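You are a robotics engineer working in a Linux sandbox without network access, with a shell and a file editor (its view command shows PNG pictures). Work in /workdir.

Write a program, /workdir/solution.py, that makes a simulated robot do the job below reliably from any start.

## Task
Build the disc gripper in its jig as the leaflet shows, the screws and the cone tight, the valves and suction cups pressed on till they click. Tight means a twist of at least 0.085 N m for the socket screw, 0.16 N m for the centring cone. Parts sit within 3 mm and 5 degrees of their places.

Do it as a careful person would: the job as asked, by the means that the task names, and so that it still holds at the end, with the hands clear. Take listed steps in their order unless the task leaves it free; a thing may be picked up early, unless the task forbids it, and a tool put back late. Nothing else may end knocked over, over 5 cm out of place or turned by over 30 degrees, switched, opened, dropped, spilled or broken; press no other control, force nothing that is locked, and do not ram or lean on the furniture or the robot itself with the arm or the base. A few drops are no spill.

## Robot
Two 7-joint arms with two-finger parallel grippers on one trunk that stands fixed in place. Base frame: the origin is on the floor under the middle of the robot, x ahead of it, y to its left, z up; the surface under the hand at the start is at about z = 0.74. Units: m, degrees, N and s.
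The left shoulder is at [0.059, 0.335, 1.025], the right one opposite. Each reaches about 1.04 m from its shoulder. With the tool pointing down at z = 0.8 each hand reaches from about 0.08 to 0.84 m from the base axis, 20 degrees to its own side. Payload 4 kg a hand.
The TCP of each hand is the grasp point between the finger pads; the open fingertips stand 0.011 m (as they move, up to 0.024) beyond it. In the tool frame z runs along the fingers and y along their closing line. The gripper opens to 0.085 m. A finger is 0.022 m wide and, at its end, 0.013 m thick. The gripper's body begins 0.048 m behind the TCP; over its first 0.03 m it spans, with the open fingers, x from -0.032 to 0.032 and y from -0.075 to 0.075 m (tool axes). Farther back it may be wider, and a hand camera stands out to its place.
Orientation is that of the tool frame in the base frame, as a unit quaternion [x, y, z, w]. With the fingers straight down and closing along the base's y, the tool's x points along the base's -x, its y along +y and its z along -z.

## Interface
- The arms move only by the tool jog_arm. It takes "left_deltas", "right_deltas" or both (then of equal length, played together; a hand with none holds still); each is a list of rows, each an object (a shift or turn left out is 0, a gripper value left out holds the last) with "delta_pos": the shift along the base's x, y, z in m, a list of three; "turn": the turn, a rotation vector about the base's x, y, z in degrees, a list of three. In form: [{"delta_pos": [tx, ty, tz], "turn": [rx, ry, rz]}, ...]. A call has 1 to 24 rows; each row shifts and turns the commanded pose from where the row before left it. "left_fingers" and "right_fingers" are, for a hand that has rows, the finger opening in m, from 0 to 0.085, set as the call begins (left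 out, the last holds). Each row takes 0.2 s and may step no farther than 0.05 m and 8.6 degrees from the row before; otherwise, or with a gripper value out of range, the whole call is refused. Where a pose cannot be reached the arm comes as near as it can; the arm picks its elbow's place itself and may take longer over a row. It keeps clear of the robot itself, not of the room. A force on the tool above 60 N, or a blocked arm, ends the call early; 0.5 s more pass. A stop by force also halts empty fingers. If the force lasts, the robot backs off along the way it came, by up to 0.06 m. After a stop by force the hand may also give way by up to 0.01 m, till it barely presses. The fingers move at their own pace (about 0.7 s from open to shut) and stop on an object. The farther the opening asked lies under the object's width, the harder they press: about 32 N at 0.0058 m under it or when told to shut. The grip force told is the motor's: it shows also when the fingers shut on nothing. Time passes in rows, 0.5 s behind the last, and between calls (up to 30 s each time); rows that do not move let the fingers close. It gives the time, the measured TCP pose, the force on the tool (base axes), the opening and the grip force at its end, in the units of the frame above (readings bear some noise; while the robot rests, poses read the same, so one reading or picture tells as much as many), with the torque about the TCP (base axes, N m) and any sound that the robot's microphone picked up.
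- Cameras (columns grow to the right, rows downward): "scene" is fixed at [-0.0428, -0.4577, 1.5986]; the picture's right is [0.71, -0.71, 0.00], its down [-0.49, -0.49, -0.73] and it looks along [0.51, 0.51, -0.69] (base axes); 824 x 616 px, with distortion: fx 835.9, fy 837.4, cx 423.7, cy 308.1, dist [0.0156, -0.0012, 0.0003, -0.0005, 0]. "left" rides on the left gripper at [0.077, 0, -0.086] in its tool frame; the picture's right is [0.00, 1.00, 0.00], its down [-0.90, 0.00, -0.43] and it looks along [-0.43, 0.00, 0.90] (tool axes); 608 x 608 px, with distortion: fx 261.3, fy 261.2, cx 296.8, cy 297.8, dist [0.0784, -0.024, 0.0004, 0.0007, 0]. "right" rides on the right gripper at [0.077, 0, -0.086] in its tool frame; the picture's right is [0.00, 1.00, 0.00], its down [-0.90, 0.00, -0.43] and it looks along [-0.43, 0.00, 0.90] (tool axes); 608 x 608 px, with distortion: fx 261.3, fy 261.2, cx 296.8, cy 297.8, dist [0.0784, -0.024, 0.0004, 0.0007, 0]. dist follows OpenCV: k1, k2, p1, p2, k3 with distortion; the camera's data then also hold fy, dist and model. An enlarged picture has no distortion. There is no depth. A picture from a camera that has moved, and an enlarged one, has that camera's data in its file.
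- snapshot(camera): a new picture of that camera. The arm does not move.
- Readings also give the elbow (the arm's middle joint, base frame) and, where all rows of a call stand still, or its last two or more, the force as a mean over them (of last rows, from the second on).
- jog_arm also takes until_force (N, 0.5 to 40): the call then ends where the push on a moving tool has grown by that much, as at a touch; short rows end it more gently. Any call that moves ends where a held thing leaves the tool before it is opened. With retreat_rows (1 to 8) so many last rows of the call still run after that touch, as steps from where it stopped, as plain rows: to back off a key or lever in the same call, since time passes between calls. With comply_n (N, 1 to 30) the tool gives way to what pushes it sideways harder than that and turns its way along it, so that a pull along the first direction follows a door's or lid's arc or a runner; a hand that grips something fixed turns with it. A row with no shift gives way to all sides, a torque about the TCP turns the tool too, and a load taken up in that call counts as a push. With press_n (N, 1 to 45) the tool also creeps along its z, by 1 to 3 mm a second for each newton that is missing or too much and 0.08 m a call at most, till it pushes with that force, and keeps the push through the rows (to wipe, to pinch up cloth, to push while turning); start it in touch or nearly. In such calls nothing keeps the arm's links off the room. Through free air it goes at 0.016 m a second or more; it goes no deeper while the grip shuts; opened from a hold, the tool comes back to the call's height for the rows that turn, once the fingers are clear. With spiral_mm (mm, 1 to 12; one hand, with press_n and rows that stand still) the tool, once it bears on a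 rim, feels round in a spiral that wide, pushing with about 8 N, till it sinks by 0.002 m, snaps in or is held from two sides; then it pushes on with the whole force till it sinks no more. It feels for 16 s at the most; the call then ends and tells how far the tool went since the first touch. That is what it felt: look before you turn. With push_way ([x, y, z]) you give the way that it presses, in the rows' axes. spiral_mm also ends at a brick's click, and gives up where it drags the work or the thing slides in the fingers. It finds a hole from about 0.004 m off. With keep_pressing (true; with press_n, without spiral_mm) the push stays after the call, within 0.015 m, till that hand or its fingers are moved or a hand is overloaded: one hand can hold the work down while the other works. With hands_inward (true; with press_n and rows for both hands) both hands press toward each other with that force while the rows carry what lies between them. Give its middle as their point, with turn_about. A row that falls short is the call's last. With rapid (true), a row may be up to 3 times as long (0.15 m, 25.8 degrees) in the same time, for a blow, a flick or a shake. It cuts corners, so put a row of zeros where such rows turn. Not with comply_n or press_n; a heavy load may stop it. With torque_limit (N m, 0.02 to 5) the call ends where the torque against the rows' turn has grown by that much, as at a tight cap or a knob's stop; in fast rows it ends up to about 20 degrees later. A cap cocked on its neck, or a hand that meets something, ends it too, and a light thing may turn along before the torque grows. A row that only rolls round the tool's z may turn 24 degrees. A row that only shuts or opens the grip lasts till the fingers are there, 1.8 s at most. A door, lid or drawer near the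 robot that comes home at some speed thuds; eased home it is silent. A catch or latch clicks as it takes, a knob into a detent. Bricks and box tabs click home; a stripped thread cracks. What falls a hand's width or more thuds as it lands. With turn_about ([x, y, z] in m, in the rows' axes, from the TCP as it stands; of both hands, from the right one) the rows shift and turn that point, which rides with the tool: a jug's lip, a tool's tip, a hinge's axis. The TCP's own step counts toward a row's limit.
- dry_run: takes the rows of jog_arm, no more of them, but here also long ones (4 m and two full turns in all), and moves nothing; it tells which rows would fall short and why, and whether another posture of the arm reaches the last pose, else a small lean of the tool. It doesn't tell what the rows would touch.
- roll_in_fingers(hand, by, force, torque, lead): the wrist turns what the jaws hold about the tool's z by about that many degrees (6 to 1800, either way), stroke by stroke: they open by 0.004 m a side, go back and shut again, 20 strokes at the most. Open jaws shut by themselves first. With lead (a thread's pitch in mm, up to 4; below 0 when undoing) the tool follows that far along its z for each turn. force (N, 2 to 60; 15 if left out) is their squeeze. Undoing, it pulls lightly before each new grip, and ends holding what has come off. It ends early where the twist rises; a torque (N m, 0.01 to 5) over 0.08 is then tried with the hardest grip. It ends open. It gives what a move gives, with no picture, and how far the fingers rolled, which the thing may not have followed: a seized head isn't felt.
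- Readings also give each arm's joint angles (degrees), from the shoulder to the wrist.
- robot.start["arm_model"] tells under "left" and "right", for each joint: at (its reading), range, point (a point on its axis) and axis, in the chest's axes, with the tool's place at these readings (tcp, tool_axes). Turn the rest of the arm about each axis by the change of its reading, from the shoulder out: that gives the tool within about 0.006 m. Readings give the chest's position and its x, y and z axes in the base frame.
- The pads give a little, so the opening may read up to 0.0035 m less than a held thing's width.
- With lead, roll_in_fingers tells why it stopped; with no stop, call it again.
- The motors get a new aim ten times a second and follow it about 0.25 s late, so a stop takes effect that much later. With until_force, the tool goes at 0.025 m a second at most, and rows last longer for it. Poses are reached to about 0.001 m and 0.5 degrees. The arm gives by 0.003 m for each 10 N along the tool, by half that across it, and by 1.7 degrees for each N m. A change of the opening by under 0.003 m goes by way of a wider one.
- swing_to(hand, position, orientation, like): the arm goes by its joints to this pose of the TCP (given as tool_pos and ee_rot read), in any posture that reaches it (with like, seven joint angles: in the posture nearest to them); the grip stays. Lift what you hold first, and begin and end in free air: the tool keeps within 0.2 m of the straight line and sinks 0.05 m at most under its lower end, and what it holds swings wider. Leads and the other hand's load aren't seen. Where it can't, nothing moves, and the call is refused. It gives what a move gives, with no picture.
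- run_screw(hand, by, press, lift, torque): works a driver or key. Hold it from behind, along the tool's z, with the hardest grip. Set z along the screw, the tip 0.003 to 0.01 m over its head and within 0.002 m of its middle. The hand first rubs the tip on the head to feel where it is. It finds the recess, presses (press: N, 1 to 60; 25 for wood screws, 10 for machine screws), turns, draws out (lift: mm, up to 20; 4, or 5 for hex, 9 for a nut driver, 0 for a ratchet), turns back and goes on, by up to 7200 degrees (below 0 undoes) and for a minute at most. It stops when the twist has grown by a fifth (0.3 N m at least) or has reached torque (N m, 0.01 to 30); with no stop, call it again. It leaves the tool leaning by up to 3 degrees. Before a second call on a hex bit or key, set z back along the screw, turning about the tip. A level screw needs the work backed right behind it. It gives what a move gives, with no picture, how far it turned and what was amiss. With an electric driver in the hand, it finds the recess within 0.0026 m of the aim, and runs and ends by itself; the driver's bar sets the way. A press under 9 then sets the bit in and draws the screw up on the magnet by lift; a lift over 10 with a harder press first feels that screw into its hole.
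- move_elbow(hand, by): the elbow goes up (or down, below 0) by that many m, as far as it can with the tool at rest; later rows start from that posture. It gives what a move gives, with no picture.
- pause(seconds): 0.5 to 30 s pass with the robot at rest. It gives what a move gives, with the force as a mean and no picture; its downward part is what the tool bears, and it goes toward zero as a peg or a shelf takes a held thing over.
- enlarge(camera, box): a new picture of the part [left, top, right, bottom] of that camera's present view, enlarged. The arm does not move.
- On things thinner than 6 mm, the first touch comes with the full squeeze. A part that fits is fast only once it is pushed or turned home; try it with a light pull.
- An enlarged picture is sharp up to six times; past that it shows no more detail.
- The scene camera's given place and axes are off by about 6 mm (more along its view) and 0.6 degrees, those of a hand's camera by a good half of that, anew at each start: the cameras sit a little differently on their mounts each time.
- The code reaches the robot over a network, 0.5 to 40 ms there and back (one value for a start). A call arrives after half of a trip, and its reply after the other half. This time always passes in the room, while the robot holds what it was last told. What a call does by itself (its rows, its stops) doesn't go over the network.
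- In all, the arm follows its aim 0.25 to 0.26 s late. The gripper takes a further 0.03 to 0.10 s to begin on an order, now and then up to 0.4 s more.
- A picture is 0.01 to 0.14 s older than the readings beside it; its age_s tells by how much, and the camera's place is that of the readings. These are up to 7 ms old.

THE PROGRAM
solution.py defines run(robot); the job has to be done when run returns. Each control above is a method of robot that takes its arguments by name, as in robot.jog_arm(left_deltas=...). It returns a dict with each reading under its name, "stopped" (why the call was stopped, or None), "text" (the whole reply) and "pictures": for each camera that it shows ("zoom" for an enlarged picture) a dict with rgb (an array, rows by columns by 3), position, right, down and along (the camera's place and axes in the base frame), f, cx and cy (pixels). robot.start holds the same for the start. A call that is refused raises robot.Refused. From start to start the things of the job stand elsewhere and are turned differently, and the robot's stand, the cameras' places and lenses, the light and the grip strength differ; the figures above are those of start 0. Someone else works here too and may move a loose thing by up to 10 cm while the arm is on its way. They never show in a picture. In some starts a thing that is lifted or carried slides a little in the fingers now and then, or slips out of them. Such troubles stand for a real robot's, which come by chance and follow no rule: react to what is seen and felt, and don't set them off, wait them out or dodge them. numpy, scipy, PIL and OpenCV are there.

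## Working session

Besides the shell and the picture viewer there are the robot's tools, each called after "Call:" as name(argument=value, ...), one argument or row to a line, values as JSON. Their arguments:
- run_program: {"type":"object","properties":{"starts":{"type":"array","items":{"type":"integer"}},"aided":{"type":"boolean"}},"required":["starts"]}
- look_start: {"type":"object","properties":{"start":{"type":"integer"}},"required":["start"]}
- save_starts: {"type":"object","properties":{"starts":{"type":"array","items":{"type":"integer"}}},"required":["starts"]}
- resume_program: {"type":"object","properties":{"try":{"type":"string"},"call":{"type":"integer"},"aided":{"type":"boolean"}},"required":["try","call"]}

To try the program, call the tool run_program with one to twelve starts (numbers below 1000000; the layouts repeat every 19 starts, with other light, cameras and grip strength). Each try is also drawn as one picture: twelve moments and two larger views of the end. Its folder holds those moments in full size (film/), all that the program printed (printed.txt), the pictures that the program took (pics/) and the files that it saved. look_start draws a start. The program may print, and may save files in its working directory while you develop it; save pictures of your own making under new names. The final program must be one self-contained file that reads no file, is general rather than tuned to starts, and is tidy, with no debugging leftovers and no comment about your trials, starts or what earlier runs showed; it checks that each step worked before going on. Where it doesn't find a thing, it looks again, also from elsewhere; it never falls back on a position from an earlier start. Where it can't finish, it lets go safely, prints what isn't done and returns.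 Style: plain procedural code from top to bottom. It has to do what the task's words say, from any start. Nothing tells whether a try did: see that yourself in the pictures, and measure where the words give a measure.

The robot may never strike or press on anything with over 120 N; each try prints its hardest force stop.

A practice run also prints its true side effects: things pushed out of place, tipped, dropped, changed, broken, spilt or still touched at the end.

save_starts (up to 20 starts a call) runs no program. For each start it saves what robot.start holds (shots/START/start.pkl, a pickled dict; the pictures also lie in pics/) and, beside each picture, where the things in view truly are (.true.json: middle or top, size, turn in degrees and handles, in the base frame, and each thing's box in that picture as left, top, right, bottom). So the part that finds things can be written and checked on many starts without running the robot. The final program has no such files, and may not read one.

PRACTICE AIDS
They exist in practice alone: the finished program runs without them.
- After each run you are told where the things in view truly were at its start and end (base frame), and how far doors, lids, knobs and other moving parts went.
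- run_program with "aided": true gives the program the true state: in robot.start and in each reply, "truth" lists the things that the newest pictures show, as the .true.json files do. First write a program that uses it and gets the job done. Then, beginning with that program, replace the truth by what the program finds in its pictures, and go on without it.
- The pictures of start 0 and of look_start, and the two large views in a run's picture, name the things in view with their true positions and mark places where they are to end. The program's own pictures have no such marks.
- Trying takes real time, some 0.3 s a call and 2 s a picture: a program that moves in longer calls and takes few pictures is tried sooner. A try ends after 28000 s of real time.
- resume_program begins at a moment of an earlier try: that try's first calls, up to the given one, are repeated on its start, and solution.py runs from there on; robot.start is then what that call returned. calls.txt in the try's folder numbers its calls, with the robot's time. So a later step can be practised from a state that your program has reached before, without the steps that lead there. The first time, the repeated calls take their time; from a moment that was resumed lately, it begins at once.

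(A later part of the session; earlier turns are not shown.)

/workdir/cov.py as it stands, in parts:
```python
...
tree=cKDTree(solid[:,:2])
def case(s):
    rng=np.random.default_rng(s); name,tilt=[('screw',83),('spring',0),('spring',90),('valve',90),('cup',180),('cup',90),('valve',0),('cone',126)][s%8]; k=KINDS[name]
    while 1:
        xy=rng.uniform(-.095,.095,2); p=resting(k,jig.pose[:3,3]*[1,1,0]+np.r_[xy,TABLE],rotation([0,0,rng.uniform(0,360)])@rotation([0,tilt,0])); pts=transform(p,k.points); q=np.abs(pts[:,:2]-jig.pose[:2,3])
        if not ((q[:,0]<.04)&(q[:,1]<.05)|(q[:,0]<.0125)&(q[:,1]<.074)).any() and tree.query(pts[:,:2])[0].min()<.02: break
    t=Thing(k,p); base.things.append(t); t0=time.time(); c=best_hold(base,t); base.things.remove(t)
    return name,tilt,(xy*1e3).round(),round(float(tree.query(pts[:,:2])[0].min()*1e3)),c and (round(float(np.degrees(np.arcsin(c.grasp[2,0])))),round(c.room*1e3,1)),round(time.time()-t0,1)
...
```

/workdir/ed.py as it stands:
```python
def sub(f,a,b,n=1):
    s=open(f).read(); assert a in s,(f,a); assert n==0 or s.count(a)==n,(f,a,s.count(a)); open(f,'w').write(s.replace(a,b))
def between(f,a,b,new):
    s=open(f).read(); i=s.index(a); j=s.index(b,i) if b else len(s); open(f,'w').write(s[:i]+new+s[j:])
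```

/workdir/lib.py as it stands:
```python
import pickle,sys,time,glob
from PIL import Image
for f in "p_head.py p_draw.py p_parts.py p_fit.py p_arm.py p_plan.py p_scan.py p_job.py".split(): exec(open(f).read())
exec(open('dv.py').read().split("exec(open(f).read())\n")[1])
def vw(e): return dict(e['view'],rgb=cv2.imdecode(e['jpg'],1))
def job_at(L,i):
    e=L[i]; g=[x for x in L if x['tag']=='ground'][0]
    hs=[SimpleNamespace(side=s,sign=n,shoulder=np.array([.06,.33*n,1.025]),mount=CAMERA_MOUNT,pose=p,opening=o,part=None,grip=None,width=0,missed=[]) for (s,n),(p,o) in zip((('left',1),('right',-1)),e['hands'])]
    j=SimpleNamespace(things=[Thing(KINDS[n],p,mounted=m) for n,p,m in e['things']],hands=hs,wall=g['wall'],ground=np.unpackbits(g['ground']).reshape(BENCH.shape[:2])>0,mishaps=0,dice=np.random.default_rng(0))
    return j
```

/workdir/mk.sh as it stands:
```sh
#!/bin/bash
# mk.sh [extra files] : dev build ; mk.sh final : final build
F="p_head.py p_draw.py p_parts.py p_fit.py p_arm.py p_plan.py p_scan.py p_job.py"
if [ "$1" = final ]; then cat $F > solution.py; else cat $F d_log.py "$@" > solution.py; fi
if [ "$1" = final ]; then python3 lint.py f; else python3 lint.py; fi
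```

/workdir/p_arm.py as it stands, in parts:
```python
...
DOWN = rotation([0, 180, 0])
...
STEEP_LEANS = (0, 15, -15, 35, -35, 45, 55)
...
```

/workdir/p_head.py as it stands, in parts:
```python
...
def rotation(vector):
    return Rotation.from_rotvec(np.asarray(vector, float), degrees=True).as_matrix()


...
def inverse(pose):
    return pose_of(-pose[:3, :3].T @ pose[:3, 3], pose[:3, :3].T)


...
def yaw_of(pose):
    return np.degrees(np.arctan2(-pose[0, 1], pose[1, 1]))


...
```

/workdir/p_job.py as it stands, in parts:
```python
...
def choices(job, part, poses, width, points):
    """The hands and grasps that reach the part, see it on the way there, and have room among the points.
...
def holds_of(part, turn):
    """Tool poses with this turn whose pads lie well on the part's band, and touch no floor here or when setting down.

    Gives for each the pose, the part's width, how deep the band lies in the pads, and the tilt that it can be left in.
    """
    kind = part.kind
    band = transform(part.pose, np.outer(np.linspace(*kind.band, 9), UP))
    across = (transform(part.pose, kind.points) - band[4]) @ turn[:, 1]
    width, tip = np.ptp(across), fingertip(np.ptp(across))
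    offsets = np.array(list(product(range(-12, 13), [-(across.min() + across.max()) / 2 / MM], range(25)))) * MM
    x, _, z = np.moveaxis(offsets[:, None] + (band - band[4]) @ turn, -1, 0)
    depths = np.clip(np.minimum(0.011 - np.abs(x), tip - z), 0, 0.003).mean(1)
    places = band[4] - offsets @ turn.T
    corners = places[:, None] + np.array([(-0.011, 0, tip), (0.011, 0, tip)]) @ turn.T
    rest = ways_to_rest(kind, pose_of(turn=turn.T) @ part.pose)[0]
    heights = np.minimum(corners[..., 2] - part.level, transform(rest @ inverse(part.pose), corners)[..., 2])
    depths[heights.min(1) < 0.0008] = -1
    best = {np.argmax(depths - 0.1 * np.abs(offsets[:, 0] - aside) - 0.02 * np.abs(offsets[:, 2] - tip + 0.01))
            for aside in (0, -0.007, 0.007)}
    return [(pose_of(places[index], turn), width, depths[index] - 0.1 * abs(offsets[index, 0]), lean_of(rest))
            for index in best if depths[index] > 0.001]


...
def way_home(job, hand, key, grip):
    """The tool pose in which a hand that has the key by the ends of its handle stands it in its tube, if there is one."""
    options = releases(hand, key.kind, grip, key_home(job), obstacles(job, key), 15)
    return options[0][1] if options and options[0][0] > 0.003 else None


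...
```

```bash
cd /workdir && cat p_fit.py p_draw.py; cat ed.py; cat lint.py
```

```text
# ---------------------------------------------------------------- fitting a drawing to a picture

def hidden_by(drawing, points, eye):
    """Which points (mm, in the drawing's frame) its solids hide from the eye."""
    steps = np.r_[np.arange(0.6, 14, 0.6), np.arange(14, 60, 1.5), np.arange(60, 280, 5)]
    probes = points[:, None] + unit(eye - points)[:, None] * steps[:, None]
    hidden = np.zeros(len(points), bool)
    for shape in drawing:
        if "stencil" not in shape:
            continue
        if "profile" in shape:
            flat = np.stack([np.linalg.norm(probes[..., :2] - shape["at"], axis=-1), probes[..., 2]], -1)
            level = True
        else:
            flat = probes[..., :2]
            level = (probes[..., 2] > shape["bottom"] + 0.15) & (probes[..., 2] < shape["top"] - 0.15)
        mask, low, cell = shape["stencil"]
        index = np.clip(np.round((flat - low) / cell).astype(int), 0, np.array(mask.shape[::-1]) - 1)
        hidden |= (mask[index[..., 1], index[..., 0]] & level).any(1)
    return hidden


def edges_of(drawing, eye, spacing):
    """Points and directions (mm) along the drawing's creases and along its outlines as seen from the eye."""
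    points, ways, lines = [], [], []
    for shape in drawing:
        lines += shape.get("lines", [])
        for radius, z in shape.get("rings", []):
            around = spokes(1.0, 3, max(16, int(2 * np.pi * radius / spacing)))
            points.append(np.c_[shape["at"] + radius * around, np.full(len(around), z)])
            ways.append(np.c_[-around[:, 1], around[:, 0], np.zeros(len(around))])
        if "profile" in shape:
            toward = eye[:2] - shape["at"]
            for (r0, z0), (r1, z1) in zip(shape["profile"][:-1], shape["profile"][1:]):
                if z1 - z0 < 1.5:
                    continue
                grazing = (r0 + (r1 - r0) / (z1 - z0) * (eye[2] - z0)) / (np.linalg.norm(toward) + 1e-9)
                for side in (-1, 1) if abs(grazing) < 1 else ():
                    angle = np.arctan2(toward[1], toward[0]) + side * np.arccos(grazing)
                    out = np.array([np.cos(angle), np.sin(angle)])
                    lines.append((np.r_[shape["at"] + r0 * out, z0], np.r_[shape["at"] + r1 * out, z1]))
        if "hull" in shape:
            rays = unit(shape["hull"] - eye)
            flat = rays @ np.linalg.svd(rays.mean(0, keepdims=True))[2].T
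            rim = shape["hull"][cv2.convexHull(np.float32(flat[:, 1:] / flat[:, :1]), returnPoints=False).ravel()]
            lines += zip(rim, np.roll(rim, 1, 0))
        if "corners" in shape:
            for a, b in zip(shape["corners"], np.roll(shape["corners"], 1, 0)):
                for level in ("top", "bottom"):
                    if level in shape["edges"]:
                        lines.append((np.r_[a, shape[level]], np.r_[b, shape[level]]))
                if "sides" in shape["edges"]:
                    lines.append((np.r_[a, shape["bottom"]], np.r_[a, shape["top"]]))
    for a, b in lines:
        count = max(1, int(np.linalg.norm(b - a) / spacing))
        points.append(a + np.outer((np.arange(count) + 0.5) / count, b - a))
        ways.append(np.tile(unit(b - a), (count, 1)))
    return np.vstack(points), np.vstack(ways)


def project(view, points):
    local = transform(inverse(view["pose"]), points)
    return view["f"] * local[..., :2] / np.maximum(local[..., 2:], 1e-3) + view["centre"]


def ray_to_height(view, pixels, z):
    flat = (np.asarray(pixels, float) - view["centre"]) / view["f"]
    rays = np.concatenate([flat, np.ones_like(flat[..., :1])], -1) @ view["pose"][:3, :3].T
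    return view["pose"][:3, 3] + rays * (z - view["pose"][2, 3]) / np.minimum(rays[..., 2:], -1e-3)


def in_picture(view, pixels, border=3):
    return ((pixels > border) & (pixels < np.array(view["rgb"].shape[1::-1]) - 1 - border)).all(-1)


def seen_edges(view, drawing, pose, others, spacing):
    """The drawing's edge points and directions (m, own frame) that should show in the view."""
    eye = view["pose"][:3, 3]
    local_eye = transform(inverse(pose), eye) / MM
    points, ways = edges_of(drawing, local_eye, spacing)
    placed = transform(pose, points * MM)
    keep = in_picture(view, project(view, placed))
    keep[keep] = ~hidden_by(drawing, points[keep], local_eye)
    for other, other_pose in others:
        back = inverse(other_pose)
        keep[keep] = ~hidden_by(other, transform(back, placed[keep]) / MM, transform(back, eye) / MM)
    return points[keep] * MM, ways[keep]


def pixels_and_normals(view, pose, points, ways):
    pixels = project(view, transform(pose, points))
    along = unit(project(view, transform(pose, points + 0.1 * MM * ways)) - pixels)
    return pixels, np.stack([-along[:, 1], along[:, 0]], 1)


def slopes_of(rgb, blur):
    """Colour gradients across and down the picture, relative to the brightness nearby."""
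    smooth = cv2.GaussianBlur(rgb.astype(np.float32), (0, 0), blur)
    level = cv2.GaussianBlur(smooth.mean(2), (0, 0), 8 * blur)[..., None] + 20
    return [cv2.Sobel(smooth, cv2.CV_32F, *order) * (blur / 8) / level for order in ((1, 0), (0, 1))]


def edge_maps(view, shrink):
    """For twelve directions, how much each place of the shrunk picture looks like an edge across it."""
    small = cv2.resize(view["rgb"], None, fx=1 / shrink, fy=1 / shrink, interpolation=cv2.INTER_AREA)
    across, down = slopes_of(small, 0.9)
    strengths = [np.linalg.norm(across * np.cos(a) + down * np.sin(a), axis=2) for a in np.arange(12) * np.pi / 12]
    strengths = np.array([s / (s + 0.04) for s in strengths])
    return strengths - np.roll(strengths, 6, 0)


def search(view, drawing, poses, reach, others=(), level=True):
    """The best match among the poses, each slid by up to reach (level, or square to the view)."""
    sketch = seen_edges(view, drawing, poses[0], (), 3.0)[0]
    if not len(sketch):
        return poses[0]
    middle = transform(poses[0], sketch.mean(0))
    depth = transform(inverse(view["pose"]), middle)[2]
    per_mm = view["f"] * MM / depth
    shrink = max(1, int(round(per_mm * 0.4)))
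    span = int(reach / MM * per_mm / shrink) + 1
    maps = np.pad(edge_maps(view, shrink), ((0, 0), (span, span), (span, span)))
    best = (-np.inf, poses[0], np.zeros(2))
    for pose in poses:
        points, ways = seen_edges(view, drawing, pose, others, min(4.0 * shrink / per_mm, len(sketch) / 100))
        pixels, normals = pixels_and_normals(view, pose, points, ways)
        bins = np.round(np.arctan2(normals[:, 1], normals[:, 0]) / np.pi * 12).astype(int) % 12
        votes = np.zeros((2 * span + 1, 2 * span + 1), np.float32)
        for direction, (u, v) in zip(bins, ((pixels + 0.5) / shrink).astype(int)):
            window = maps[direction, v:v + 2 * span + 1, u:u + 2 * span + 1]
            if window.shape == votes.shape:
                votes += window
        votes /= len(points) + 10
        if votes.max() > best[0]:
            v, u = np.unravel_index(votes.argmax(), votes.shape)
            best = (votes.max(), pose, np.array([u - span, v - span], float) * shrink)
    _, pose, slide = best
    if level:
        return shifted(pose, ray_to_height(view, project(view, middle) + slide, middle[2]) - middle)
    return shifted(pose, view["pose"][:3, :2] @ slide * depth / view["f"])


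def refine(view, drawing, pose, spread, others=(), prior=None):
    """Draws the pose onto the picture's edges. spread is how far its six values may lie from the prior.

    Gives the pose and the share of the expected edges that were found in place.
    """
    if "slopes" not in view:
        view["slopes"] = slopes_of(view["rgb"], 1.2)
    prior = pose if prior is None else prior
    spread = np.asarray(spread, float)
    per_mm = view["f"] * MM / np.linalg.norm(pose[:3, 3] - view["pose"][:3, 3])
    share = 0.0
    for stage, width in enumerate((max(4.0, 0.9 * per_mm), max(3.0, 0.55 * per_mm), 3.0, 2.5, 2.5)):
        if stage in (0, 2):
            points, ways = seen_edges(view, drawing, pose, others, max(0.4, 4.0 / per_mm))
        if len(points) < 12:
            return pose, 0.0
        pixels, normals = pixels_and_normals(view, pose, points, ways)
        offsets = np.arange(-int(2 * width), int(2 * width) + 1) * 0.75
        line = (pixels[:, None] + normals[:, None] * offsets[:, None]).astype(np.float32)
        across, down = (cv2.remap(s, line[..., 0], line[..., 1], cv2.INTER_LINEAR) for s in view["slopes"])
        nu, nv = normals[:, 0, None, None], normals[:, 1, None, None]
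        strength = np.linalg.norm(across * nu + down * nv, axis=2)
        askew = np.linalg.norm(down * nu - across * nv, axis=2)
        inner = strength[:, 1:-1]
        peaks = (inner >= strength[:, :-2]) & (inner > strength[:, 2:]) & (inner > 1.5 * askew[:, 1:-1])
        worth = peaks * inner / (inner + 0.03)
        pick = np.argmax(worth * np.exp(-0.5 * (offsets[1:-1] / width) ** 2), 1)
        rows = np.arange(len(points))
        before, at, after = strength[rows, pick], strength[rows, pick + 1], strength[rows, pick + 2]
        found = offsets[pick + 1] + 0.375 * np.clip((after - before) / (2 * at - before - after + 1e-9), -1, 1)
        worth = worth[rows, pick]
        steps = np.diag([1e-5] * 3 + [0.01] * 3)
        moves = np.stack([((project(view, transform(nudged(pose, s), points)) - pixels) * normals).sum(1) / s.sum()
                          for s in steps], 1) * spread
        start, change = difference(pose, prior) / spread, np.zeros(6)
        for _ in range(6):
            weights = 0.3 * worth / (1 + ((found - moves @ change) / (0.3 * width)) ** 2) ** 2
            normal = moves.T @ (moves * weights[:, None]) + np.eye(6)
            change = np.linalg.solve(normal, moves.T @ (weights * found) - start)
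        pose = nudged(pose, change * spread)
        share = np.mean((worth > 0.2) & (np.abs(found - moves @ change) < max(1.3, 0.2 * per_mm)))
    return pose, share


def refine_from_round(view, drawing, pose, step, spread, others=()):
    """The best of the fits that begin at the pose and a step to each side of it, for things with close edges."""
    starts = [pose @ pose_of([x * step, y * step, 0]) for x, y in product((0, -1, 1), repeat=2)]
    return max((refine(view, drawing, start, spread, others) for start in starts), key=lambda fit: fit[1])


def silhouette(view, slices, pose, bare=0):
    """A picture of what the slices cover: 1 where they are tinted and 2 where they are bare."""
    picture = np.zeros(view["rgb"].shape[:2], np.uint8)
    pixels = np.round(project(view, transform(pose, np.vstack(slices) * MM)) * 16).astype(np.int32)
    outlines = np.split(pixels, np.cumsum([len(outline) for outline in slices[:-1]]))
    heights = np.array([outline[0, 2] for outline in slices]) * MM
    for index in np.argsort(-np.abs(heights - transform(inverse(pose), view["pose"][:3, 3])[2])):
        cv2.fillPoly(picture, [outlines[index]], 2 if heights[index] < bare else 1, shift=4)
    return picture


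def shrunk(view, size):
    scale = size / len(view["rgb"])
    return {"rgb": cv2.resize(view["rgb"], (size, size), interpolation=cv2.INTER_AREA), "pose": view["pose"],
            "f": view["f"] * scale, "centre": (view["centre"] + 0.5) * scale - 0.5}


def tints_of(rgb, shown=True):
    """Where the picture shows the green mat, and where it shows each other tint. Black goes by brightness alone."""
    red, green, blue = np.moveaxis(np.log(rgb + 6.0), -1, 0)
    greenness, warmth = green - (red + blue) / 2, red - blue
    mat = shown & (greenness > 0.09) & (warmth < 0.4)
    if mat.any():
        warmth = warmth - np.median(warmth[mat])
        mat = shown & (greenness > 0.58 * np.median(greenness[mat])) & (np.abs(warmth) < 0.35)
    grey = np.hypot(2 * greenness, warmth - 0.05) < 0.42
    tint = np.select([grey, warmth < 0, greenness < -0.16 * warmth], ["grey", "blue", "red"], "orange")
    tints = {name: shown & ~mat & (tint == name) for name in ("grey", "blue", "red", "orange")}
    brightness = rgb.mean(2)
    return mat, {**tints, "black": shown & (brightness < 0.45 * np.median(brightness[mat if mat.any() else shown]))}

# ---------------------------------------------------------------- drawings of the parts (mm)

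def stencil(polygon):
    """A raster of the polygon's inside, for quick tests of what a solid hides."""
    polygon = np.asarray(polygon, float)
    cell = max(0.1, np.ptp(polygon, axis=0).max() / 600)
    low = polygon.min(0) - 3 * cell
    width, height = (np.ptp(polygon, axis=0) / cell).astype(int) + 7
    mask = np.zeros((height, width), np.uint8)
    cv2.fillPoly(mask, [np.round((polygon - low) / cell).astype(np.int32)], 1)
    return cv2.erode(mask, np.ones((5, 5), np.uint8)) > 0, low, cell


def lathe(profile, at=(0, 0), rings=None):
    """A turned solid from (radius, z) points, bottom up; rings lists the points that show as edges."""
    profile = np.array(profile, float)
    section = np.vstack([profile, profile[::-1] * [-1, 1]])
    return {"profile": profile, "at": np.array(at, float), "stencil": stencil(section),
            "rings": profile if rings is None else profile[list(rings)]}


def prism(corners, bottom, top, edges="top bottom sides"):
    return {"corners": np.array(corners, float), "bottom": bottom, "top": top, "edges": edges,
            "stencil": stencil(corners)}


def oblong(size_x, size_y, at=(0, 0)):
    return np.array([(1, 1), (-1, 1), (-1, -1), (1, -1)]) * [size_x / 2, size_y / 2] + at


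def hole(radius, z, at=(0, 0)):
    return {"rings": np.array([(radius, z)], float), "at": np.array(at, float)}


def pocket(corners, z):
    return {"corners": np.array(corners, float), "bottom": z, "top": z, "edges": "top"}


def spokes(radius, first=0, count=4):
    angles = np.radians(first + np.arange(count) * 360 / count)
    return radius * np.stack([np.cos(angles), np.sin(angles)], 1)


def peg(radius, bottom, top, at, chamfer=1.0):
    return lathe([(radius, bottom), (radius, top - chamfer), (radius - chamfer, top)], at, rings=[2])


def strokes(*ends, pieces=1):
    """Straight edges, each of which counts at least as many times as it has pieces."""
    marks = [np.linspace(a, b, pieces + 1) for a, b in ends]
    return {"lines": [line for points in marks for line in zip(points, points[1:])]}


def rounded_box(size, middle, radius):
    """A box with rounded edges, of which only the outline shows."""
    signs = np.array([(x, y, z) for x in (-1, 1) for y in (-1, 1) for z in (-1, 1)])
    bulges = radius * unit(np.array([(x, y, z) for x in (0, 1) for y in (0, 1) for z in (0, 1)][1:], float))
    return {"hull": (signs[:, None] * (np.array(size) / 2 - radius + bulges)).reshape(-1, 3) + middle}


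def slices_of(drawing, spacing):
    """Level outlines that together fill the drawing's solids."""
    slices = []
    for shape in drawing:
        if "profile" in shape:
            for a, b in zip(shape["profile"], shape["profile"][1:]):
                slices += [np.c_[shape["at"] + spokes(radius, 0, 16), np.full(16, z)]
                           for radius, z in np.linspace(a, b, int(abs(b[1] - a[1]) / spacing) + 2)]
        elif "stencil" in shape:
            outline = np.vstack([np.linspace(a, b, int(np.linalg.norm(b - a) / 5) + 1, endpoint=False)
                                 for a, b in zip(shape["corners"], np.roll(shape["corners"], -1, 0))])
            levels = np.linspace(shape["bottom"], shape["top"], int((shape["top"] - shape["bottom"]) / spacing) + 2)
            slices += [np.c_[outline, np.full(len(outline), z)] for z in levels]
    return slices
def sub(f,a,b,n=1):
    s=open(f).read(); assert a in s,(f,a); assert n==0 or s.count(a)==n,(f,a,s.count(a)); open(f,'w').write(s.replace(a,b))
def between(f,a,b,new):
    s=open(f).read(); i=s.index(a); j=s.index(b,i) if b else len(s); open(f,'w').write(s[:i]+new+s[j:])
import ast,sys,builtins,symtable
s=open('solution.py').read(); t=symtable.symtable(s,'s','exec'); top={x.get_name() for x in t.get_symbols() if x.is_assigned() or x.is_imported() or x.is_namespace()}
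used=set()
def walk(tb):
    for x in tb.get_symbols():
        if x.is_referenced() and (x.is_global() or tb is t):
            used.add(x.get_name())
            if x.get_name() not in top and not hasattr(builtins,x.get_name()): print('UNDEFINED',x.get_name(),'in',tb.get_name())
        if tb is not t and x.is_local() and not x.is_referenced() and not x.is_parameter() and x.get_name()!='_' and not any(c.lookup(x.get_name()).is_free() for c in tb.get_children() if x.get_name() in c.get_identifiers()) and len(sys.argv)>1: print('unused local',x.get_name(),tb.get_name())
    for c in tb.get_children(): walk(c)
walk(t)
if len(sys.argv)>1:
    print('unused:',sorted(top-used-{'run'})); print('long:',[i+1 for i,l in enumerate(s.split('\n')) if len(l)>120], 'lines',s.count('\n'))
exec(compile(s.replace("open('trace.txt','w')","open('/dev/null','w')"),'s','exec'),{'__name__':'__main__'}); print('build ok')
```

```bash
cd /workdir && python3 - <<'E'
from ed import *
between('p_job.py','''    step = 15 if abs(tilt - 90) > 80''','''def key_home''','''    step = 15 if abs(tilt - 90) > 80 else 90 if abs(tilt - 90) < 10 and kind.radius < 0.015 else 180
    if kind.name == "key":
        heading, step = yaw_of(part.pose), 180
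    square = np.arange(0, 360, step)
    for yaws in (square, np.setdiff1d(np.arange(0, 360, 15), square)):
        for yaw, lean in product(heading + yaws, STEEP_LEANS):
            for grasp, width, depth, left in holds_of(part, rotation([0, 0, yaw]) @ DOWN @ rotation([0, lean, 0])):
                for choice in choices(job, part, [grasp], width, points):
                    stuck = kind.name == "key" and left < 2 and way_home(job, choice.hand, part, inverse(grasp) @ part.pose) is None
                    choice.left = 90 if stuck else left
                    choice.worth += depth - 1e-4 * choice.left - 2e-5 * abs(lean)
                    options.append(choice)
        if options:
            return max(options, key=lambda option: option.worth)


''')
E
time python3 cov.py
sed -e 's/^def case/in_sight=lambda *a:True\ndef case/' cov.py > /tmp/cov2.py; python3 /tmp/cov2.py
```

```text
('screw', 83) 7 / 12 t 1.3 [(-31, -66, 8), (61, 40, 10), (-34, 68, 11), (14, -85, 1), (61, 0, 10)]
('spring', 0) 8 / 12 t 1.6 [(53, 41, 7), (-47, 17, 1), (-31, -59, 4), (53, 31, 7)]
('spring', 90) 8 / 12 t 1.3 [(71, -32, 20), (40, 59, 2), (52, -12, 2), (53, 3, 3)]
('valve', 90) 10 / 12 t 1.3 [(53, 7, 3), (-53, 54, 7)]
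('cup', 180) 11 / 12 t 1.4 [(54, -32, 2)]
('cup', 90) 9 / 12 t 1.7 [(59, 2, 8), (54, 10, 3), (-56, -36, 2)]
('valve', 0) 8 / 12 t 2.2 [(63, -26, 16), (56, -15, 10), (64, -24, 17), (22, -62, 3)]
('cone', 126) 12 / 12 t 1.7 []
('screw', 83) 7 / 12 t 1.1 [(-31, -66, 8), (61, 40, 10), (-34, 68, 11), (14, -85, 1), (61, 0, 10)]
('spring', 0) 8 / 12 t 1.5 [(53, 41, 7), (-47, 17, 1), (-31, -59, 4), (53, 31, 7)]
('spring', 90) 8 / 12 t 1.2 [(71, -32, 20), (40, 59, 2), (52, -12, 2), (53, 3, 3)]
('valve', 90) 10 / 12 t 1.2 [(53, 7, 3), (-53, 54, 7)]
('cup', 180) 11 / 12 t 1.2 [(54, -32, 2)]
('cup', 90) 9 / 12 t 1.5 [(59, 2, 8), (54, 10, 3), (-56, -36, 2)]
('valve', 0) 8 / 12 t 1.6 [(63, -26, 16), (56, -15, 10), (64, -24, 17), (22, -62, 3)]
('cone', 126) 12 / 12 t 1.7 []
real	0m50.376s
user	1m33.872s
sys	0m0.163s
```

```bash
cd /workdir && cp p_job.py /tmp/p_job_keep.py && python3 - <<'E'
from ed import *
sub('p_job.py','''    for yaws in (square, np.setdiff1d(np.arange(0, 360, 15), square)):
        for yaw, lean in product(heading + yaws, STEEP_LEANS):
            for grasp, width, depth, left in holds_of(part, rotation([0, 0, yaw]) @ DOWN @ rotation([0, lean, 0])):''','''    for yaws, rolls in ((square, [0]), (np.setdiff1d(np.arange(0, 360, 15), square), [0]), (np.arange(0, 360, 15), [-20, 20])):
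        for yaw, lean, roll in product(heading + yaws, STEEP_LEANS, rolls):
            for grasp, width, depth, left in holds_of(part, rotation([0, 0, yaw]) @ DOWN @ rotation([roll, 0, 0]) @ rotation([0, lean, 0])):''')
sub('p_job.py','''np.array([(-0.011, 0, tip), (0.011, 0, tip)]) @ turn.T''','''np.array(list(product((-0.011, 0.011), (-width / 2 - 0.012, width / 2 + 0.012), [tip]))) @ turn.T''')
E
time python3 cov.py; cp /tmp/p_job_keep.py p_job.py
```

```text
('screw', 83) 7 / 12 t 2.1 [(-31, -66, 8), (61, 40, 10), (-34, 68, 11), (14, -85, 1), (61, 0, 10)]
('spring', 0) 8 / 12 t 3.4 [(53, 41, 7), (-47, 17, 1), (-31, -59, 4), (53, 31, 7)]
('spring', 90) 8 / 12 t 2.2 [(71, -32, 20), (40, 59, 2), (52, -12, 2), (53, 3, 3)]
('valve', 90) 10 / 12 t 2.1 [(53, 7, 3), (-53, 54, 7)]
('cup', 180) 11 / 12 t 1.6 [(54, -32, 2)]
('cup', 90) 9 / 12 t 3.1 [(59, 2, 8), (54, 10, 3), (-56, -36, 2)]
('valve', 0) 11 / 12 t 3.8 [(56, -15, 10)]
('cone', 126) 12 / 12 t 1.8 []
real	1m7.666s
user	2m3.096s
sys	0m0.191s
```

```bash
cd /workdir && ./mk.sh x_drop.py
```

```text
build ok
```

Call:
run_program(
  starts=[0,2,4,6],
)

```text
start 0: the program ran to its end; ended at 880 s after 363 calls; force stops 0; side effects: none; picture: runs/033_start0/film.png
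truly, at the start (base frame, m): wrist block middle [0.47, 0.121, 0.765], turned -127.0 degrees; cross plate middle [0.603, 0.336, 0.759], turned -65.0 degrees; coil spring middle [0.561, -0.187, 0.751], turned -10.0 degrees; coil spring middle [0.35, -0.256, 0.751], turned -157.0 degrees; coil spring middle [0.601, -0.078, 0.751], turned 79.0 degrees; coil spring middle [0.649, -0.153, 0.751], turned -12.0 degrees; socket screw middle [0.588, -0.17, 0.775], turned -90.0 degrees; socket screw middle [0.588, -0.21, 0.775], turned -90.0 degrees; centring cone middle [0.42, 0.384, 0.764], turned 123.0 degrees; red air valve middle [0.547, 0.186, 0.752], turned 161.0 degrees; red air valve middle [0.389, 0.22, 0.752], turned 163.0 degrees; red air valve middle [0.372, 0.478, 0.752], turned -36.0 degrees; red air valve middle [0.58, -0.004, 0.752], turned -48.0 degrees; suction cup middle [0.593, 0.197, 0.751], turned -33.0 degrees; suction cup middle [0.651, -0.09, 0.751], turned 74.0 degrees; suction cup middle [0.62, 0.037, 0.751], turned 99.0 degrees
truly, at the end (base frame, m): wrist block middle [0.468, 0.02, 0.79], turned -90.0 degrees; cross plate middle [0.468, 0.019, 0.822], turned -90.0 degrees; coil spring middle [0.561, -0.187, 0.751], turned -10.0 degrees; coil spring middle [0.35, -0.256, 0.751], turned -157.0 degrees; coil spring middle [0.373, 0.152, 0.751], turned -172.0 degrees; coil spring middle [0.649, -0.153, 0.751], turned -12.0 degrees; socket screw middle [0.588, -0.17, 0.775], turned -90.0 degrees; socket screw middle [0.554, -0.142, 0.744], turned 106.0 degrees; centring cone middle [0.384, -0.13, 0.764], turned -148.0 degrees; red air valve middle [0.547, 0.186, 0.752], turned 161.0 degrees; red air valve middle [0.463, 0.15, 0.752], turned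 -162.0 degrees; red air valve middle [0.372, 0.478, 0.752], turned -36.0 degrees; red air valve middle [0.58, -0.004, 0.752], turned -48.0 degrees; suction cup middle [0.486, -0.134, 0.751], turned 30.0 degrees; suction cup middle [0.651, -0.09, 0.751], turned 74.0 degrees; suction cup middle [0.62, 0.037, 0.751], turned 99.0 degrees
Trying again, as the key has slipped from the fingers.
Trying again, as the key is in the way of the fingers.
Trying again, as the key is in the way of the fingers.
Trying again, as the key is in the way of the fingers.
Trying again, as the key is in the way of the fingers.
Trying again, as the key is in the way of the fingers.
Trying again, as the key is in the way of the fingers.
Trying again, as the key is in the way of the fingers.
Trying again, as the key is in the way of the fingers.
Trying again, as the key is in the way of the fingers.
Trying again, as the key is in the way of the fingers.
Trying again, as the key is in the way of the fingers.
FAIL key a step keeps failing
Trying again, as the screw has slipped from the fingers.
FAIL screw no hand can get at a screw
Trying again, as the cone has slipped from the fingers.
Trying again, as the cone is not between the fingers.
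Trying again, as the valve has slipped from the fingers.
Trying again, as the spring has slipped from the fingers.
Trying again, as the cup has slipped from the fingers.

start 2: the program ran to its end; ended at 676 s after 293 calls; force stops 0; side effects: none; picture: runs/033_start2/film.png
truly, at the start (base frame, m): wrist block middle [0.379, 0.034, 0.765], turned 84.0 degrees; cross plate middle [0.471, 0.168, 0.759], turned 1.0 degrees; coil spring middle [0.342, -0.072, 0.751], turned -77.0 degrees; coil spring middle [0.626, -0.078, 0.751], turned -41.0 degrees; coil spring middle [0.587, -0.197, 0.751], turned 79.0 degrees; coil spring middle [0.44, -0.533, 0.751], turned -53.0 degrees; socket screw middle [0.588, -0.32, 0.775], turned -90.0 degrees; socket screw middle [0.588, -0.36, 0.775], turned -90.0 degrees; centring cone middle [0.351, -0.211, 0.764], turned -59.0 degrees; red air valve middle [0.532, -0.033, 0.752], turned 64.0 degrees; red air valve middle [0.368, 0.279, 0.752], turned -144.0 degrees; red air valve middle [0.516, -0.09, 0.752], turned -133.0 degrees; red air valve middle [0.445, -0.005, 0.752], turned 37.0 degrees; suction cup middle [0.444, -0.244, 0.751], turned 89.0 degrees; suction cup middle [0.39, -0.401, 0.751], turned -94.0 degrees; suction cup middle [0.607, -0.143, 0.751], turned 139.0 degrees
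truly, at the end (base frame, m): wrist block middle [0.468, -0.13, 0.79], turned 90.0 degrees; cross plate middle [0.469, -0.13, 0.822], turned 0.0 degrees; coil spring middle [0.38, -0.065, 0.751], turned -117.0 degrees; coil spring middle [0.626, -0.078, 0.751], turned -41.0 degrees; coil spring middle [0.587, -0.197, 0.751], turned 79.0 degrees; coil spring middle [0.44, -0.533, 0.751], turned -53.0 degrees; socket screw middle [0.529, -0.321, 0.751], turned -91.0 degrees; socket screw middle [0.588, -0.36, 0.775], turned -90.0 degrees; centring cone middle [0.475, 0.087, 0.764], turned -15.0 degrees; red air valve middle [0.532, -0.033, 0.752], turned 64.0 degrees; red air valve middle [0.368, 0.279, 0.752], turned -144.0 degrees; red air valve middle [0.557, -0.052, 0.752], turned -130.0 degrees; red air valve middle [0.445, -0.005, 0.752], turned 37.0 degrees; suction cup middle [0.444, -0.244, 0.751], turned 89.0 degrees; suction cup middle [0.39, -0.401, 0.751], turned -94.0 degrees; suction cup middle [0.607, -0.143, 0.751], turned 139.0 degrees
Trying again, as the key has slipped from the fingers.
Trying again, as the screw has slipped from the fingers.
FAIL screw no hand can get at a screw
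Trying again, as the cone has slipped from the fingers.
Trying again, as the valve has slipped from the fingers.
Trying again, as the spring has slipped from the fingers.
Trying again, as the cup has slipped from the fingers.

start 4: the program ran to its end; ended at 968 s after 398 calls; force stops 0; side effects: none; picture: runs/033_start4/film.png
truly, at the start (base frame, m): wrist block middle [0.411, 0.077, 0.765], turned -28.0 degrees; cross plate middle [0.623, 0.282, 0.759], turned -56.0 degrees; coil spring middle [0.681, -0.063, 0.751], turned -60.0 degrees; coil spring middle [0.476, -0.101, 0.751], turned 105.0 degrees; coil spring middle [0.442, -0.216, 0.751], turned 129.0 degrees; coil spring middle [0.435, -0.14, 0.751], turned -48.0 degrees; socket screw middle [0.638, -0.12, 0.775], turned -90.0 degrees; socket screw middle [0.638, -0.16, 0.775], turned -90.0 degrees; centring cone middle [0.693, 0.039, 0.764], turned 132.0 degrees; red air valve middle [0.474, 0.321, 0.752], turned -25.0 degrees; red air valve middle [0.6, 0.414, 0.752], turned 132.0 degrees; red air valve middle [0.416, 0.254, 0.752], turned 92.0 degrees; red air valve middle [0.582, 0.152, 0.752], turned 89.0 degrees; suction cup middle [0.701, -0.209, 0.751], turned 1.0 degrees; suction cup middle [0.527, -0.235, 0.751], turned 34.0 degrees; suction cup middle [0.385, -0.186, 0.751], turned -137.0 degrees
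truly, at the end (base frame, m): wrist block middle [0.518, 0.07, 0.79], turned -90.0 degrees; cross plate middle [0.518, 0.069, 0.822], turned -90.0 degrees; coil spring middle [0.476, -0.101, 0.751], turned 105.0 degrees; coil spring middle [0.462, -0.16, 0.751], turned 127.0 degrees; coil spring middle [0.435, -0.14, 0.751], turned -48.0 degrees; socket screw middle [0.539, -0.024, 0.751], turned -90.0 degrees; socket screw middle [0.638, -0.16, 0.775], turned -90.0 degrees; centring cone middle [0.411, -0.046, 0.764], turned -87.0 degrees; red air valve middle [0.474, 0.321, 0.752], turned -25.0 degrees; red air valve middle [0.55, -0.097, 0.752], turned -129.0 degrees; red air valve middle [0.416, 0.254, 0.752], turned 92.0 degrees; red air valve middle [0.582, 0.152, 0.752], turned 89.0 degrees; suction cup middle [0.701, -0.209, 0.751], turned 1.0 degrees; suction cup middle [0.411, 0.177, 0.751], turned 47.0 degrees; suction cup middle [0.385, -0.186, 0.751], turned -137.0 degrees; suction cup middle [0.415, -0.351, 0.751], turned 99.0 degrees
Trying again, as the key has slipped from the fingers.
Trying again, as the key has slipped from the fingers.
Trying again, as the screw has slipped from the fingers.
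Trying again, as the cone has slipped from the fingers.
Trying again, as the cone has slipped from the fingers.
Trying again, as the valve has slipped from the fingers.
Trying again, as the valve is not where it was.
Trying again, as the spring has slipped from the fingers.
Trying again, as the cup has slipped from the fingers.

start 6: the program ran to its end; ended at 1206 s after 486 calls; force stops 0; side effects: none; picture: runs/033_start6/film.png
truly, at the start (base frame, m): wrist block middle [0.392, 0.127, 0.765], turned -81.0 degrees; cross plate middle [0.536, 0.253, 0.759], turned 117.0 degrees; coil spring middle [0.581, 0.095, 0.751], turned -134.0 degrees; coil spring middle [0.444, -0.174, 0.751], turned -148.0 degrees; coil spring middle [0.516, -0.413, 0.751], turned 97.0 degrees; coil spring middle [0.534, -0.366, 0.751], turned -72.0 degrees; socket screw middle [0.588, -0.17, 0.775], turned -90.0 degrees; socket screw middle [0.588, -0.21, 0.775], turned -90.0 degrees; centring cone middle [0.39, 0.276, 0.764], turned 115.0 degrees; red air valve middle [0.375, 0.362, 0.752], turned -93.0 degrees; red air valve middle [0.379, 0.217, 0.752], turned 74.0 degrees; red air valve middle [0.35, 0.458, 0.752], turned -18.0 degrees; red air valve middle [0.531, 0.107, 0.752], turned -101.0 degrees; suction cup middle [0.536, -0.08, 0.751], turned -60.0 degrees; suction cup middle [0.47, -0.097, 0.751], turned -169.0 degrees; suction cup middle [0.617, 0.041, 0.751], turned -39.0 degrees
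truly, at the end (base frame, m): 
Trying again, as the key has slipped from the fingers.
Trying again, as the key is not between the fingers.
Trying again, as the key is in the way of the fingers.
Trying again, as the key is in the way of the fingers.
Trying again, as the key is in the way of the fingers.
Trying again, as the key is in the way of the fingers.
Trying again, as the key is in the way of the fingers.
Trying again, as the key is in the way of the fingers.
Trying again, as the key is in the way of the fingers.
Trying again, as the key is in the way of the fingers.
Trying again, as the key is in the way of the fingers.
Trying again, as the key is in the way of the fingers.
FAIL key a step keeps failing
Trying again, as the screw has slipped from the fingers.
FAIL screw no hand can get at a screw
Trying again, as the cone has slipped from the fingers.
Trying again, as the valve has slipped from the fingers.
Trying again, as the spring has slipped from the fingers.
Trying again, as the cup has slipped from the fingers.
Trying again, as the cup is not where it was.
```

```bash
cd /workdir && python3 dr.py 033 | cut -c1-900; cat sv.py tr.sh
```

```text
033_start0 
 key: drop@552,-193,960 <key23 660,-271,748 t87> h:r15,>87 !!#79 the key is in the way of the fingers <key26 658,-272,748 t87> h:r15,>87 !!#87 the key is in the way of the fingers <key29 658,-270,748 t87> h:r0,>87 !!#95 the key is in the way of the fingers <key32 659,-270,748 t87> h:r0,>87 !!#103 the key is in the way of the fingers <key35 659,-270,748 t87> h:r0,>87 !!#111 the key is in the way of the fingers <key38 660,-269,748 t87> h:r15,>87 !!#120 the key is in the way of the fingers <key41 662,-269,748 t87> h:r0,>87 !!#128 the key is in the way of the fingers <key44 661,-268,748 t87> h:r0,>87 !!#136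 the key is in the way of the fingers <key47 662,-267,748 t87> h:r15,>87 !!#145 the key is in the way of the fingers <key50 664,-268,748 t87> h:r0,>87 !!#153 the key is in the way of the fingers <key53 665,-270,748 t87> h:r0,>87 !!#163 the key is in the way of the fingers => FAIL a step ke
 screw: drop@566,-154,885 <screw57 446,-34,744 t83> h:screwNone => FAIL no hand can get at a screw 31s
 cone: drop@492,121,882 <cone60 540,92,754 t127> h:l35,>90 !!#203 the cone is not between the fingers <cone63 541,89,753 t127> h:l45,>90 h:l0,>90 h:r-35,>0 <cone66 390,-136,759 t90> h:r-35,>0 SWING#239 <cone69 384,-130,773 t0> => ok 143s
 valve: drop@462,152,859 <valve72 462,150,752 t0> => ok 39s
 spring: drop@591,-23,851 <spring75 609,-27,747 t90> h:l0,>90 h:r0,>90 h:l55,>0 <spring78 373,153,747 t90> h:l-35,>0 <spring81 372,152,751 t0> => ok 108s
 cup: drop@593,196,829 <cup84 618,188,753 t90> h:l0,>90 h:r0,>90 h:l0,>90 h:r0,>90 h:r-35,>0 <cup87 485,-134,753 t90> h:r-35,>0 <cup90 485,-133,751 t0> => ok 110s
033_start2 
 key: drop@583,-426,947 <cup24 506,-418,753 t90> <key29 405,-481,748 t87> h:r-35,>0 <cup32 381,129,751 t0> h:r-35,>0 => ok 196s
 screw: drop@528,-319,860 <screw47 490,-182,744 t83> h:screwNone => FAIL no hand can get at a screw 49s
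 cone: drop@383,-195,896 <cone50 335,-210,751 t127> h:r0,>91* h:l-35,>0 <cone53 473,90,759 t90> h:l-35,>0 <cone56 474,87,773 t0> => ok 108s
 valve: drop@558,-51,878 <valve59 557,-52,752 t0> => ok 37s
 spring: drop@378,-65,878 <spring62 380,-64,751 t0> => ok 41s
 cup: drop@378,31,879 <cup65 380,31,751 t0> => ok 29s
033_start4 
 key: drop@640,-229,952 <key20 532,-178,748 t87> <cup21 526,-237,751 t0> h:l-35,>0 !!#79 the key has slipped from the fingers <key24 512,-162,750 t102> h:l0,>87 h:r0,>87 h:l-15,>87 h:l0,>87 h:r15,>87 h:l-35,>0 <key27 548,-73,748 t87> h:l-35,>0 => ok 210s
 screw: drop@538,-23,883 SWING#154 <screw33 536,-25,751 t0> => ok 46s
 cone: drop@680,42,840 <cone36 611,75,755 t123> h:l-15,>138 h:l0,>90 <cone39 410,-44,752 t127> h:r0,>90 h:r-15,>90 h:r-35,>90 h:r0,>90 h:r-15,>90 h:r0,>90 h:r-15,>90 h:l-35,>0 <cone42 673,35,759 t90> h:l-35,>0 !!#217 the cone has slipped from the fingers <cone45 657,102,753 t125> h:l15,>90 h:l0,>90 h:r0,>90 h:l0,>90 h:r0,>90 h:l35,>90 h:r-35,>90 h:r0,>90 h:r15,>90 h:l0,>90 h:r-35,>0 <cone48 671,37,759 t90> h:r-35,>0 <cone51 409,-45,773 t0> => ok 248s
 valve: drop@594,236,871 <valve54 607,243,748 t90> h:l0,>90 UNSEEN:valve56 !!#270 the valve is not where it was <valve57 608,241,748 t90> h:l0,>90 h:r15,>90 h:r-35,>0 <valve60 412,180,748 t90> h:r-35,>0 <valve63 551,-95,752 t0> => ok 126s
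 spring: SWING#309 drop@463,-159,841 <spring70 462,-160,751 t0> => ok 68s
 cup: drop@531,-156,852 <cup74 559,-117,753 t90> <valve75 549,-96,752 t0> h:r0,>90 h:l-35,>0 <cup78 413,178,753 t90> h:l-35,>0 <cup81 411,179,751 t0> => ok 122s
033_start6 
 key: drop@570,-238,961 <key22 710,-58,745 t105> h:r35,>87 !!#84 the key is not between the fingers <key25 713,-21,748 t87> h:l-15,>87 !!#93 the key is in the way of the fingers <key28 713,-21,748 t87> h:l-15,>87 !!#103 the key is in the way of the fingers <key31 714,-22,748 t87> h:l-15,>87 !!#113 the key is in the way of the fingers <key34 714,-24,750 t102> h:r15,>87 !!#122 the key is in the way of the fingers <key37 711,-21,748 t87> h:r-15,>87 !!#132 the key is in the way of the fingers <key40 713,-23,748 t87> h:r15,>87 !!#141 the key is in the way of the fingers <key43 712,-21,748 t87> h:r15,>87 !!#151 the key is in the way of the fingers <key46 714,-18,748 t87> h:r15,>87 !!#161 the key is in the way of the fingers <key49 711,-22,753 t101> h:r15,>87 !!#169 the key is in the way of the fingers <key52 712,-20,748 t87> h:r15,>87 !!#179 the key is in the way of the fingers => FAIL a step 
 screw: drop@551,-39,878 <screw56 538,8,744 t83> h:screwNone => FAIL no hand can get at a screw 30s
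 cone: drop@388,276,836 <valve59 377,181,752 t0> <cone63 336,188,755 t125> h:r-15,>90 h:l15,>90 h:l-35,>0 <cone66 375,-112,759 t90> h:l-35,>0 <cone69 472,181,773 t0> => ok 129s
 valve: drop@469,63,884 <valve72 435,150,748 t90> h:r0,>90 h:r-35,>0 <valve75 370,-112,748 t90> h:r-35,>0 <valve78 371,-114,752 t0> => ok 122s
 spring: drop@526,77,887 <spring81 691,26,751 t0 NONE> <spring82 588,112,747 t90> <spring83 582,96,751 t0> h:l15,>0 <spring86 372,154,751 t0> h:l0,>90 h:l-35,>0 <spring89 378,240,747 t90> h:r-35,>0 <spring92 490,-186,751 t0> => ok 158s
 cup: SWING#368 drop@403,-190,831 <cup96 707,-28,753 t90 NONE> UNSEEN:cup101 UNSEEN:cup102 UNSEEN:cup103 UNSEEN:cup104 <cup113 707,-27,753 t90 NONE> <cup115 705,-30,753 t90 NONE> <cup116 828,-55,751 t0 NONE> <cup117 789,-72,751 t0 NONE> <cup120 363,-216,751 t180> h:r55,>90 UNSEEN:cup122 !!#434 the cup is not where it was <cup123 329,-152,751 t180> h:r-35,>92 h:r-35,>0 <cup126 381,-206,753 t90> h:r-35,>0 SWING#457 <cup129 377,-204,751 t0> => ok 240s
# sv.py RUN:i RUN:j ... : show logged views with overlay
exec(open('lib.py').read())
ims=[]; C={}
for a in sys.argv[1:]:
    if ':' in a: r,a=a.split(':'); L=C.setdefault(r,None) or logs(r); C[r]=L
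    e=L[int(a)]; v=vw(e); o=[]
    if 'hand' in e and 'pose' in e: o=[(KINDS[n].drawing,p) for n,p in e['things'] if np.linalg.norm(p[:2,3]-e['pose'][:2,3])<.13]+[(hand_shapes(e['opening']),e['hand'])]
    im=overlay(v,[(KEY_TIP if e['tag']=='tip' else SCREW_HEAD if e['tag']=='head' else KINDS[e['kind']].drawing,e['pose'])] if 'pose' in e else [],others=o); cv2.putText(im,f"{r[4:]}:{a} {e['tag']}",(3,20),0,.7,(255,255,0),2); ims.append(im)
c=min(len(ims),3 if len(ims)<7 else 4); show(ims,c,w=450 if c==3 else 340 if c==4 else 600)
#!/bin/bash
# tr.sh RUN 'sed range' : compact trace
sed -n "$2p" runs/$1/trace.txt | sed -E "s/ e \[[^]]*\]//; s/ jog_ / /; s/ (J) \[([^]]*)\] E ([^ ]*)/${J:+ J[\2] E\3}/; s/'(left|right)_fingers': /f/; s/'//g; s/until_force: /uf/; s/  +/ /g; s/\[ /[/g; s/stopped in row [0-9]+ \((left|right) hand\): //; s/the commanded pose is now the measured one//; s/the (left|right) tool went since the first touch/went/" | if [ -z "$3" ]; then sed -E 's/ T \[[^]]*\]//'; else cat; fi | cut -c1-${W:-200}
```

```bash
cd /workdir && python3 sv.py 033_start0:23 24 56 57 033_start2:47 033_start6:25 26 56 && W=170 ./tr.sh 033_start0 '/^#7[3-9]/,/^#88/'
```

```text
#73 180.7 r [581.9 -102.4 1092.4] y-180 F [0.7, 0.3, 0.4] o 0.0 23.9 
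 anyhow key 23 [659.5 -270.7 747.9] tilt 87 head 87 lv 0.74 area 3453 6.5
 scan 24 7.1 + [(key, 653, -372, 743, 87)] - [] cut 0
== key None 0.0
=h key 87 (right, 9.2, 15, left, 87, w, np.float64(121.2)) 1.1
#76 192.7 r {f0.083} [672.8 -306.7 799.5] y-168 F [-0.1, 0.9, 1.4] o 0.0833 0.1 
 measure key 25 [-1.9 0.8 0.9 -0.1 -0. 0.2] [651.2 -371.4 742.6] 0.69 
#78 194.1 r [670.4 -305.6 799.4] y-168 F [-0.1, 0.3, -0.1] o 0.0833 0.1 
#79 196.3 r {uf6} [670.4 -305.6 769.2] y-168 F [-0.4, -0.8, 1.2] o 0.0833 0.0 [TOUCH]
!! TROUBLE the key is in the way of the fingers
#80 198.2 r [669.4 -305.9 814.2] y-168 F [-0.2, -0.4, -0.5] o 0.0833 0.1 
#81 201.3 r [590.5 -318.8 1095.5] y-180 F [0.0, 0.3, 0.1] o 0.0833 0.1 
 anyhow key 26 [658.4 -272.1 747.9] tilt 87 head 87 lv 0.74 area 3037 6.9
 scan 27 7.6 + [(key, 652, -374, 743, 87)] - [] cut 0
== key None 0.0
=h key 87 (right, 9.3, 15, left, 87, w, np.float64(121.2)) 1.1
#84 213.6 r {f0.083} [671.6 -308.1 799.6] y-168 F [0.0, -0.4, -0.6] o 0.0833 0.1 
 measure key 28 [-0.8 1.9 -0.5 -0.1 -0. 0.1] [651.6 -371.9 742.6] 0.69 
#86 215.0 r [670.9 -306.1 799.5] y-168 F [0.5, -0.6, 0.4] o 0.0833 0.1 
#87 217.3 r {uf6} [670.9 -306.1 770.2] y-168 F [-1.2, -0.5, 1.9] o 0.0833 1.0 [TOUCH]
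!! TROUBLE the key is in the way of the fingers
#88 219.2 r [671.5 -306.5 814.7] y-168 F [0.1, 0.0, -0.1] o 0.0833 0.1 
```

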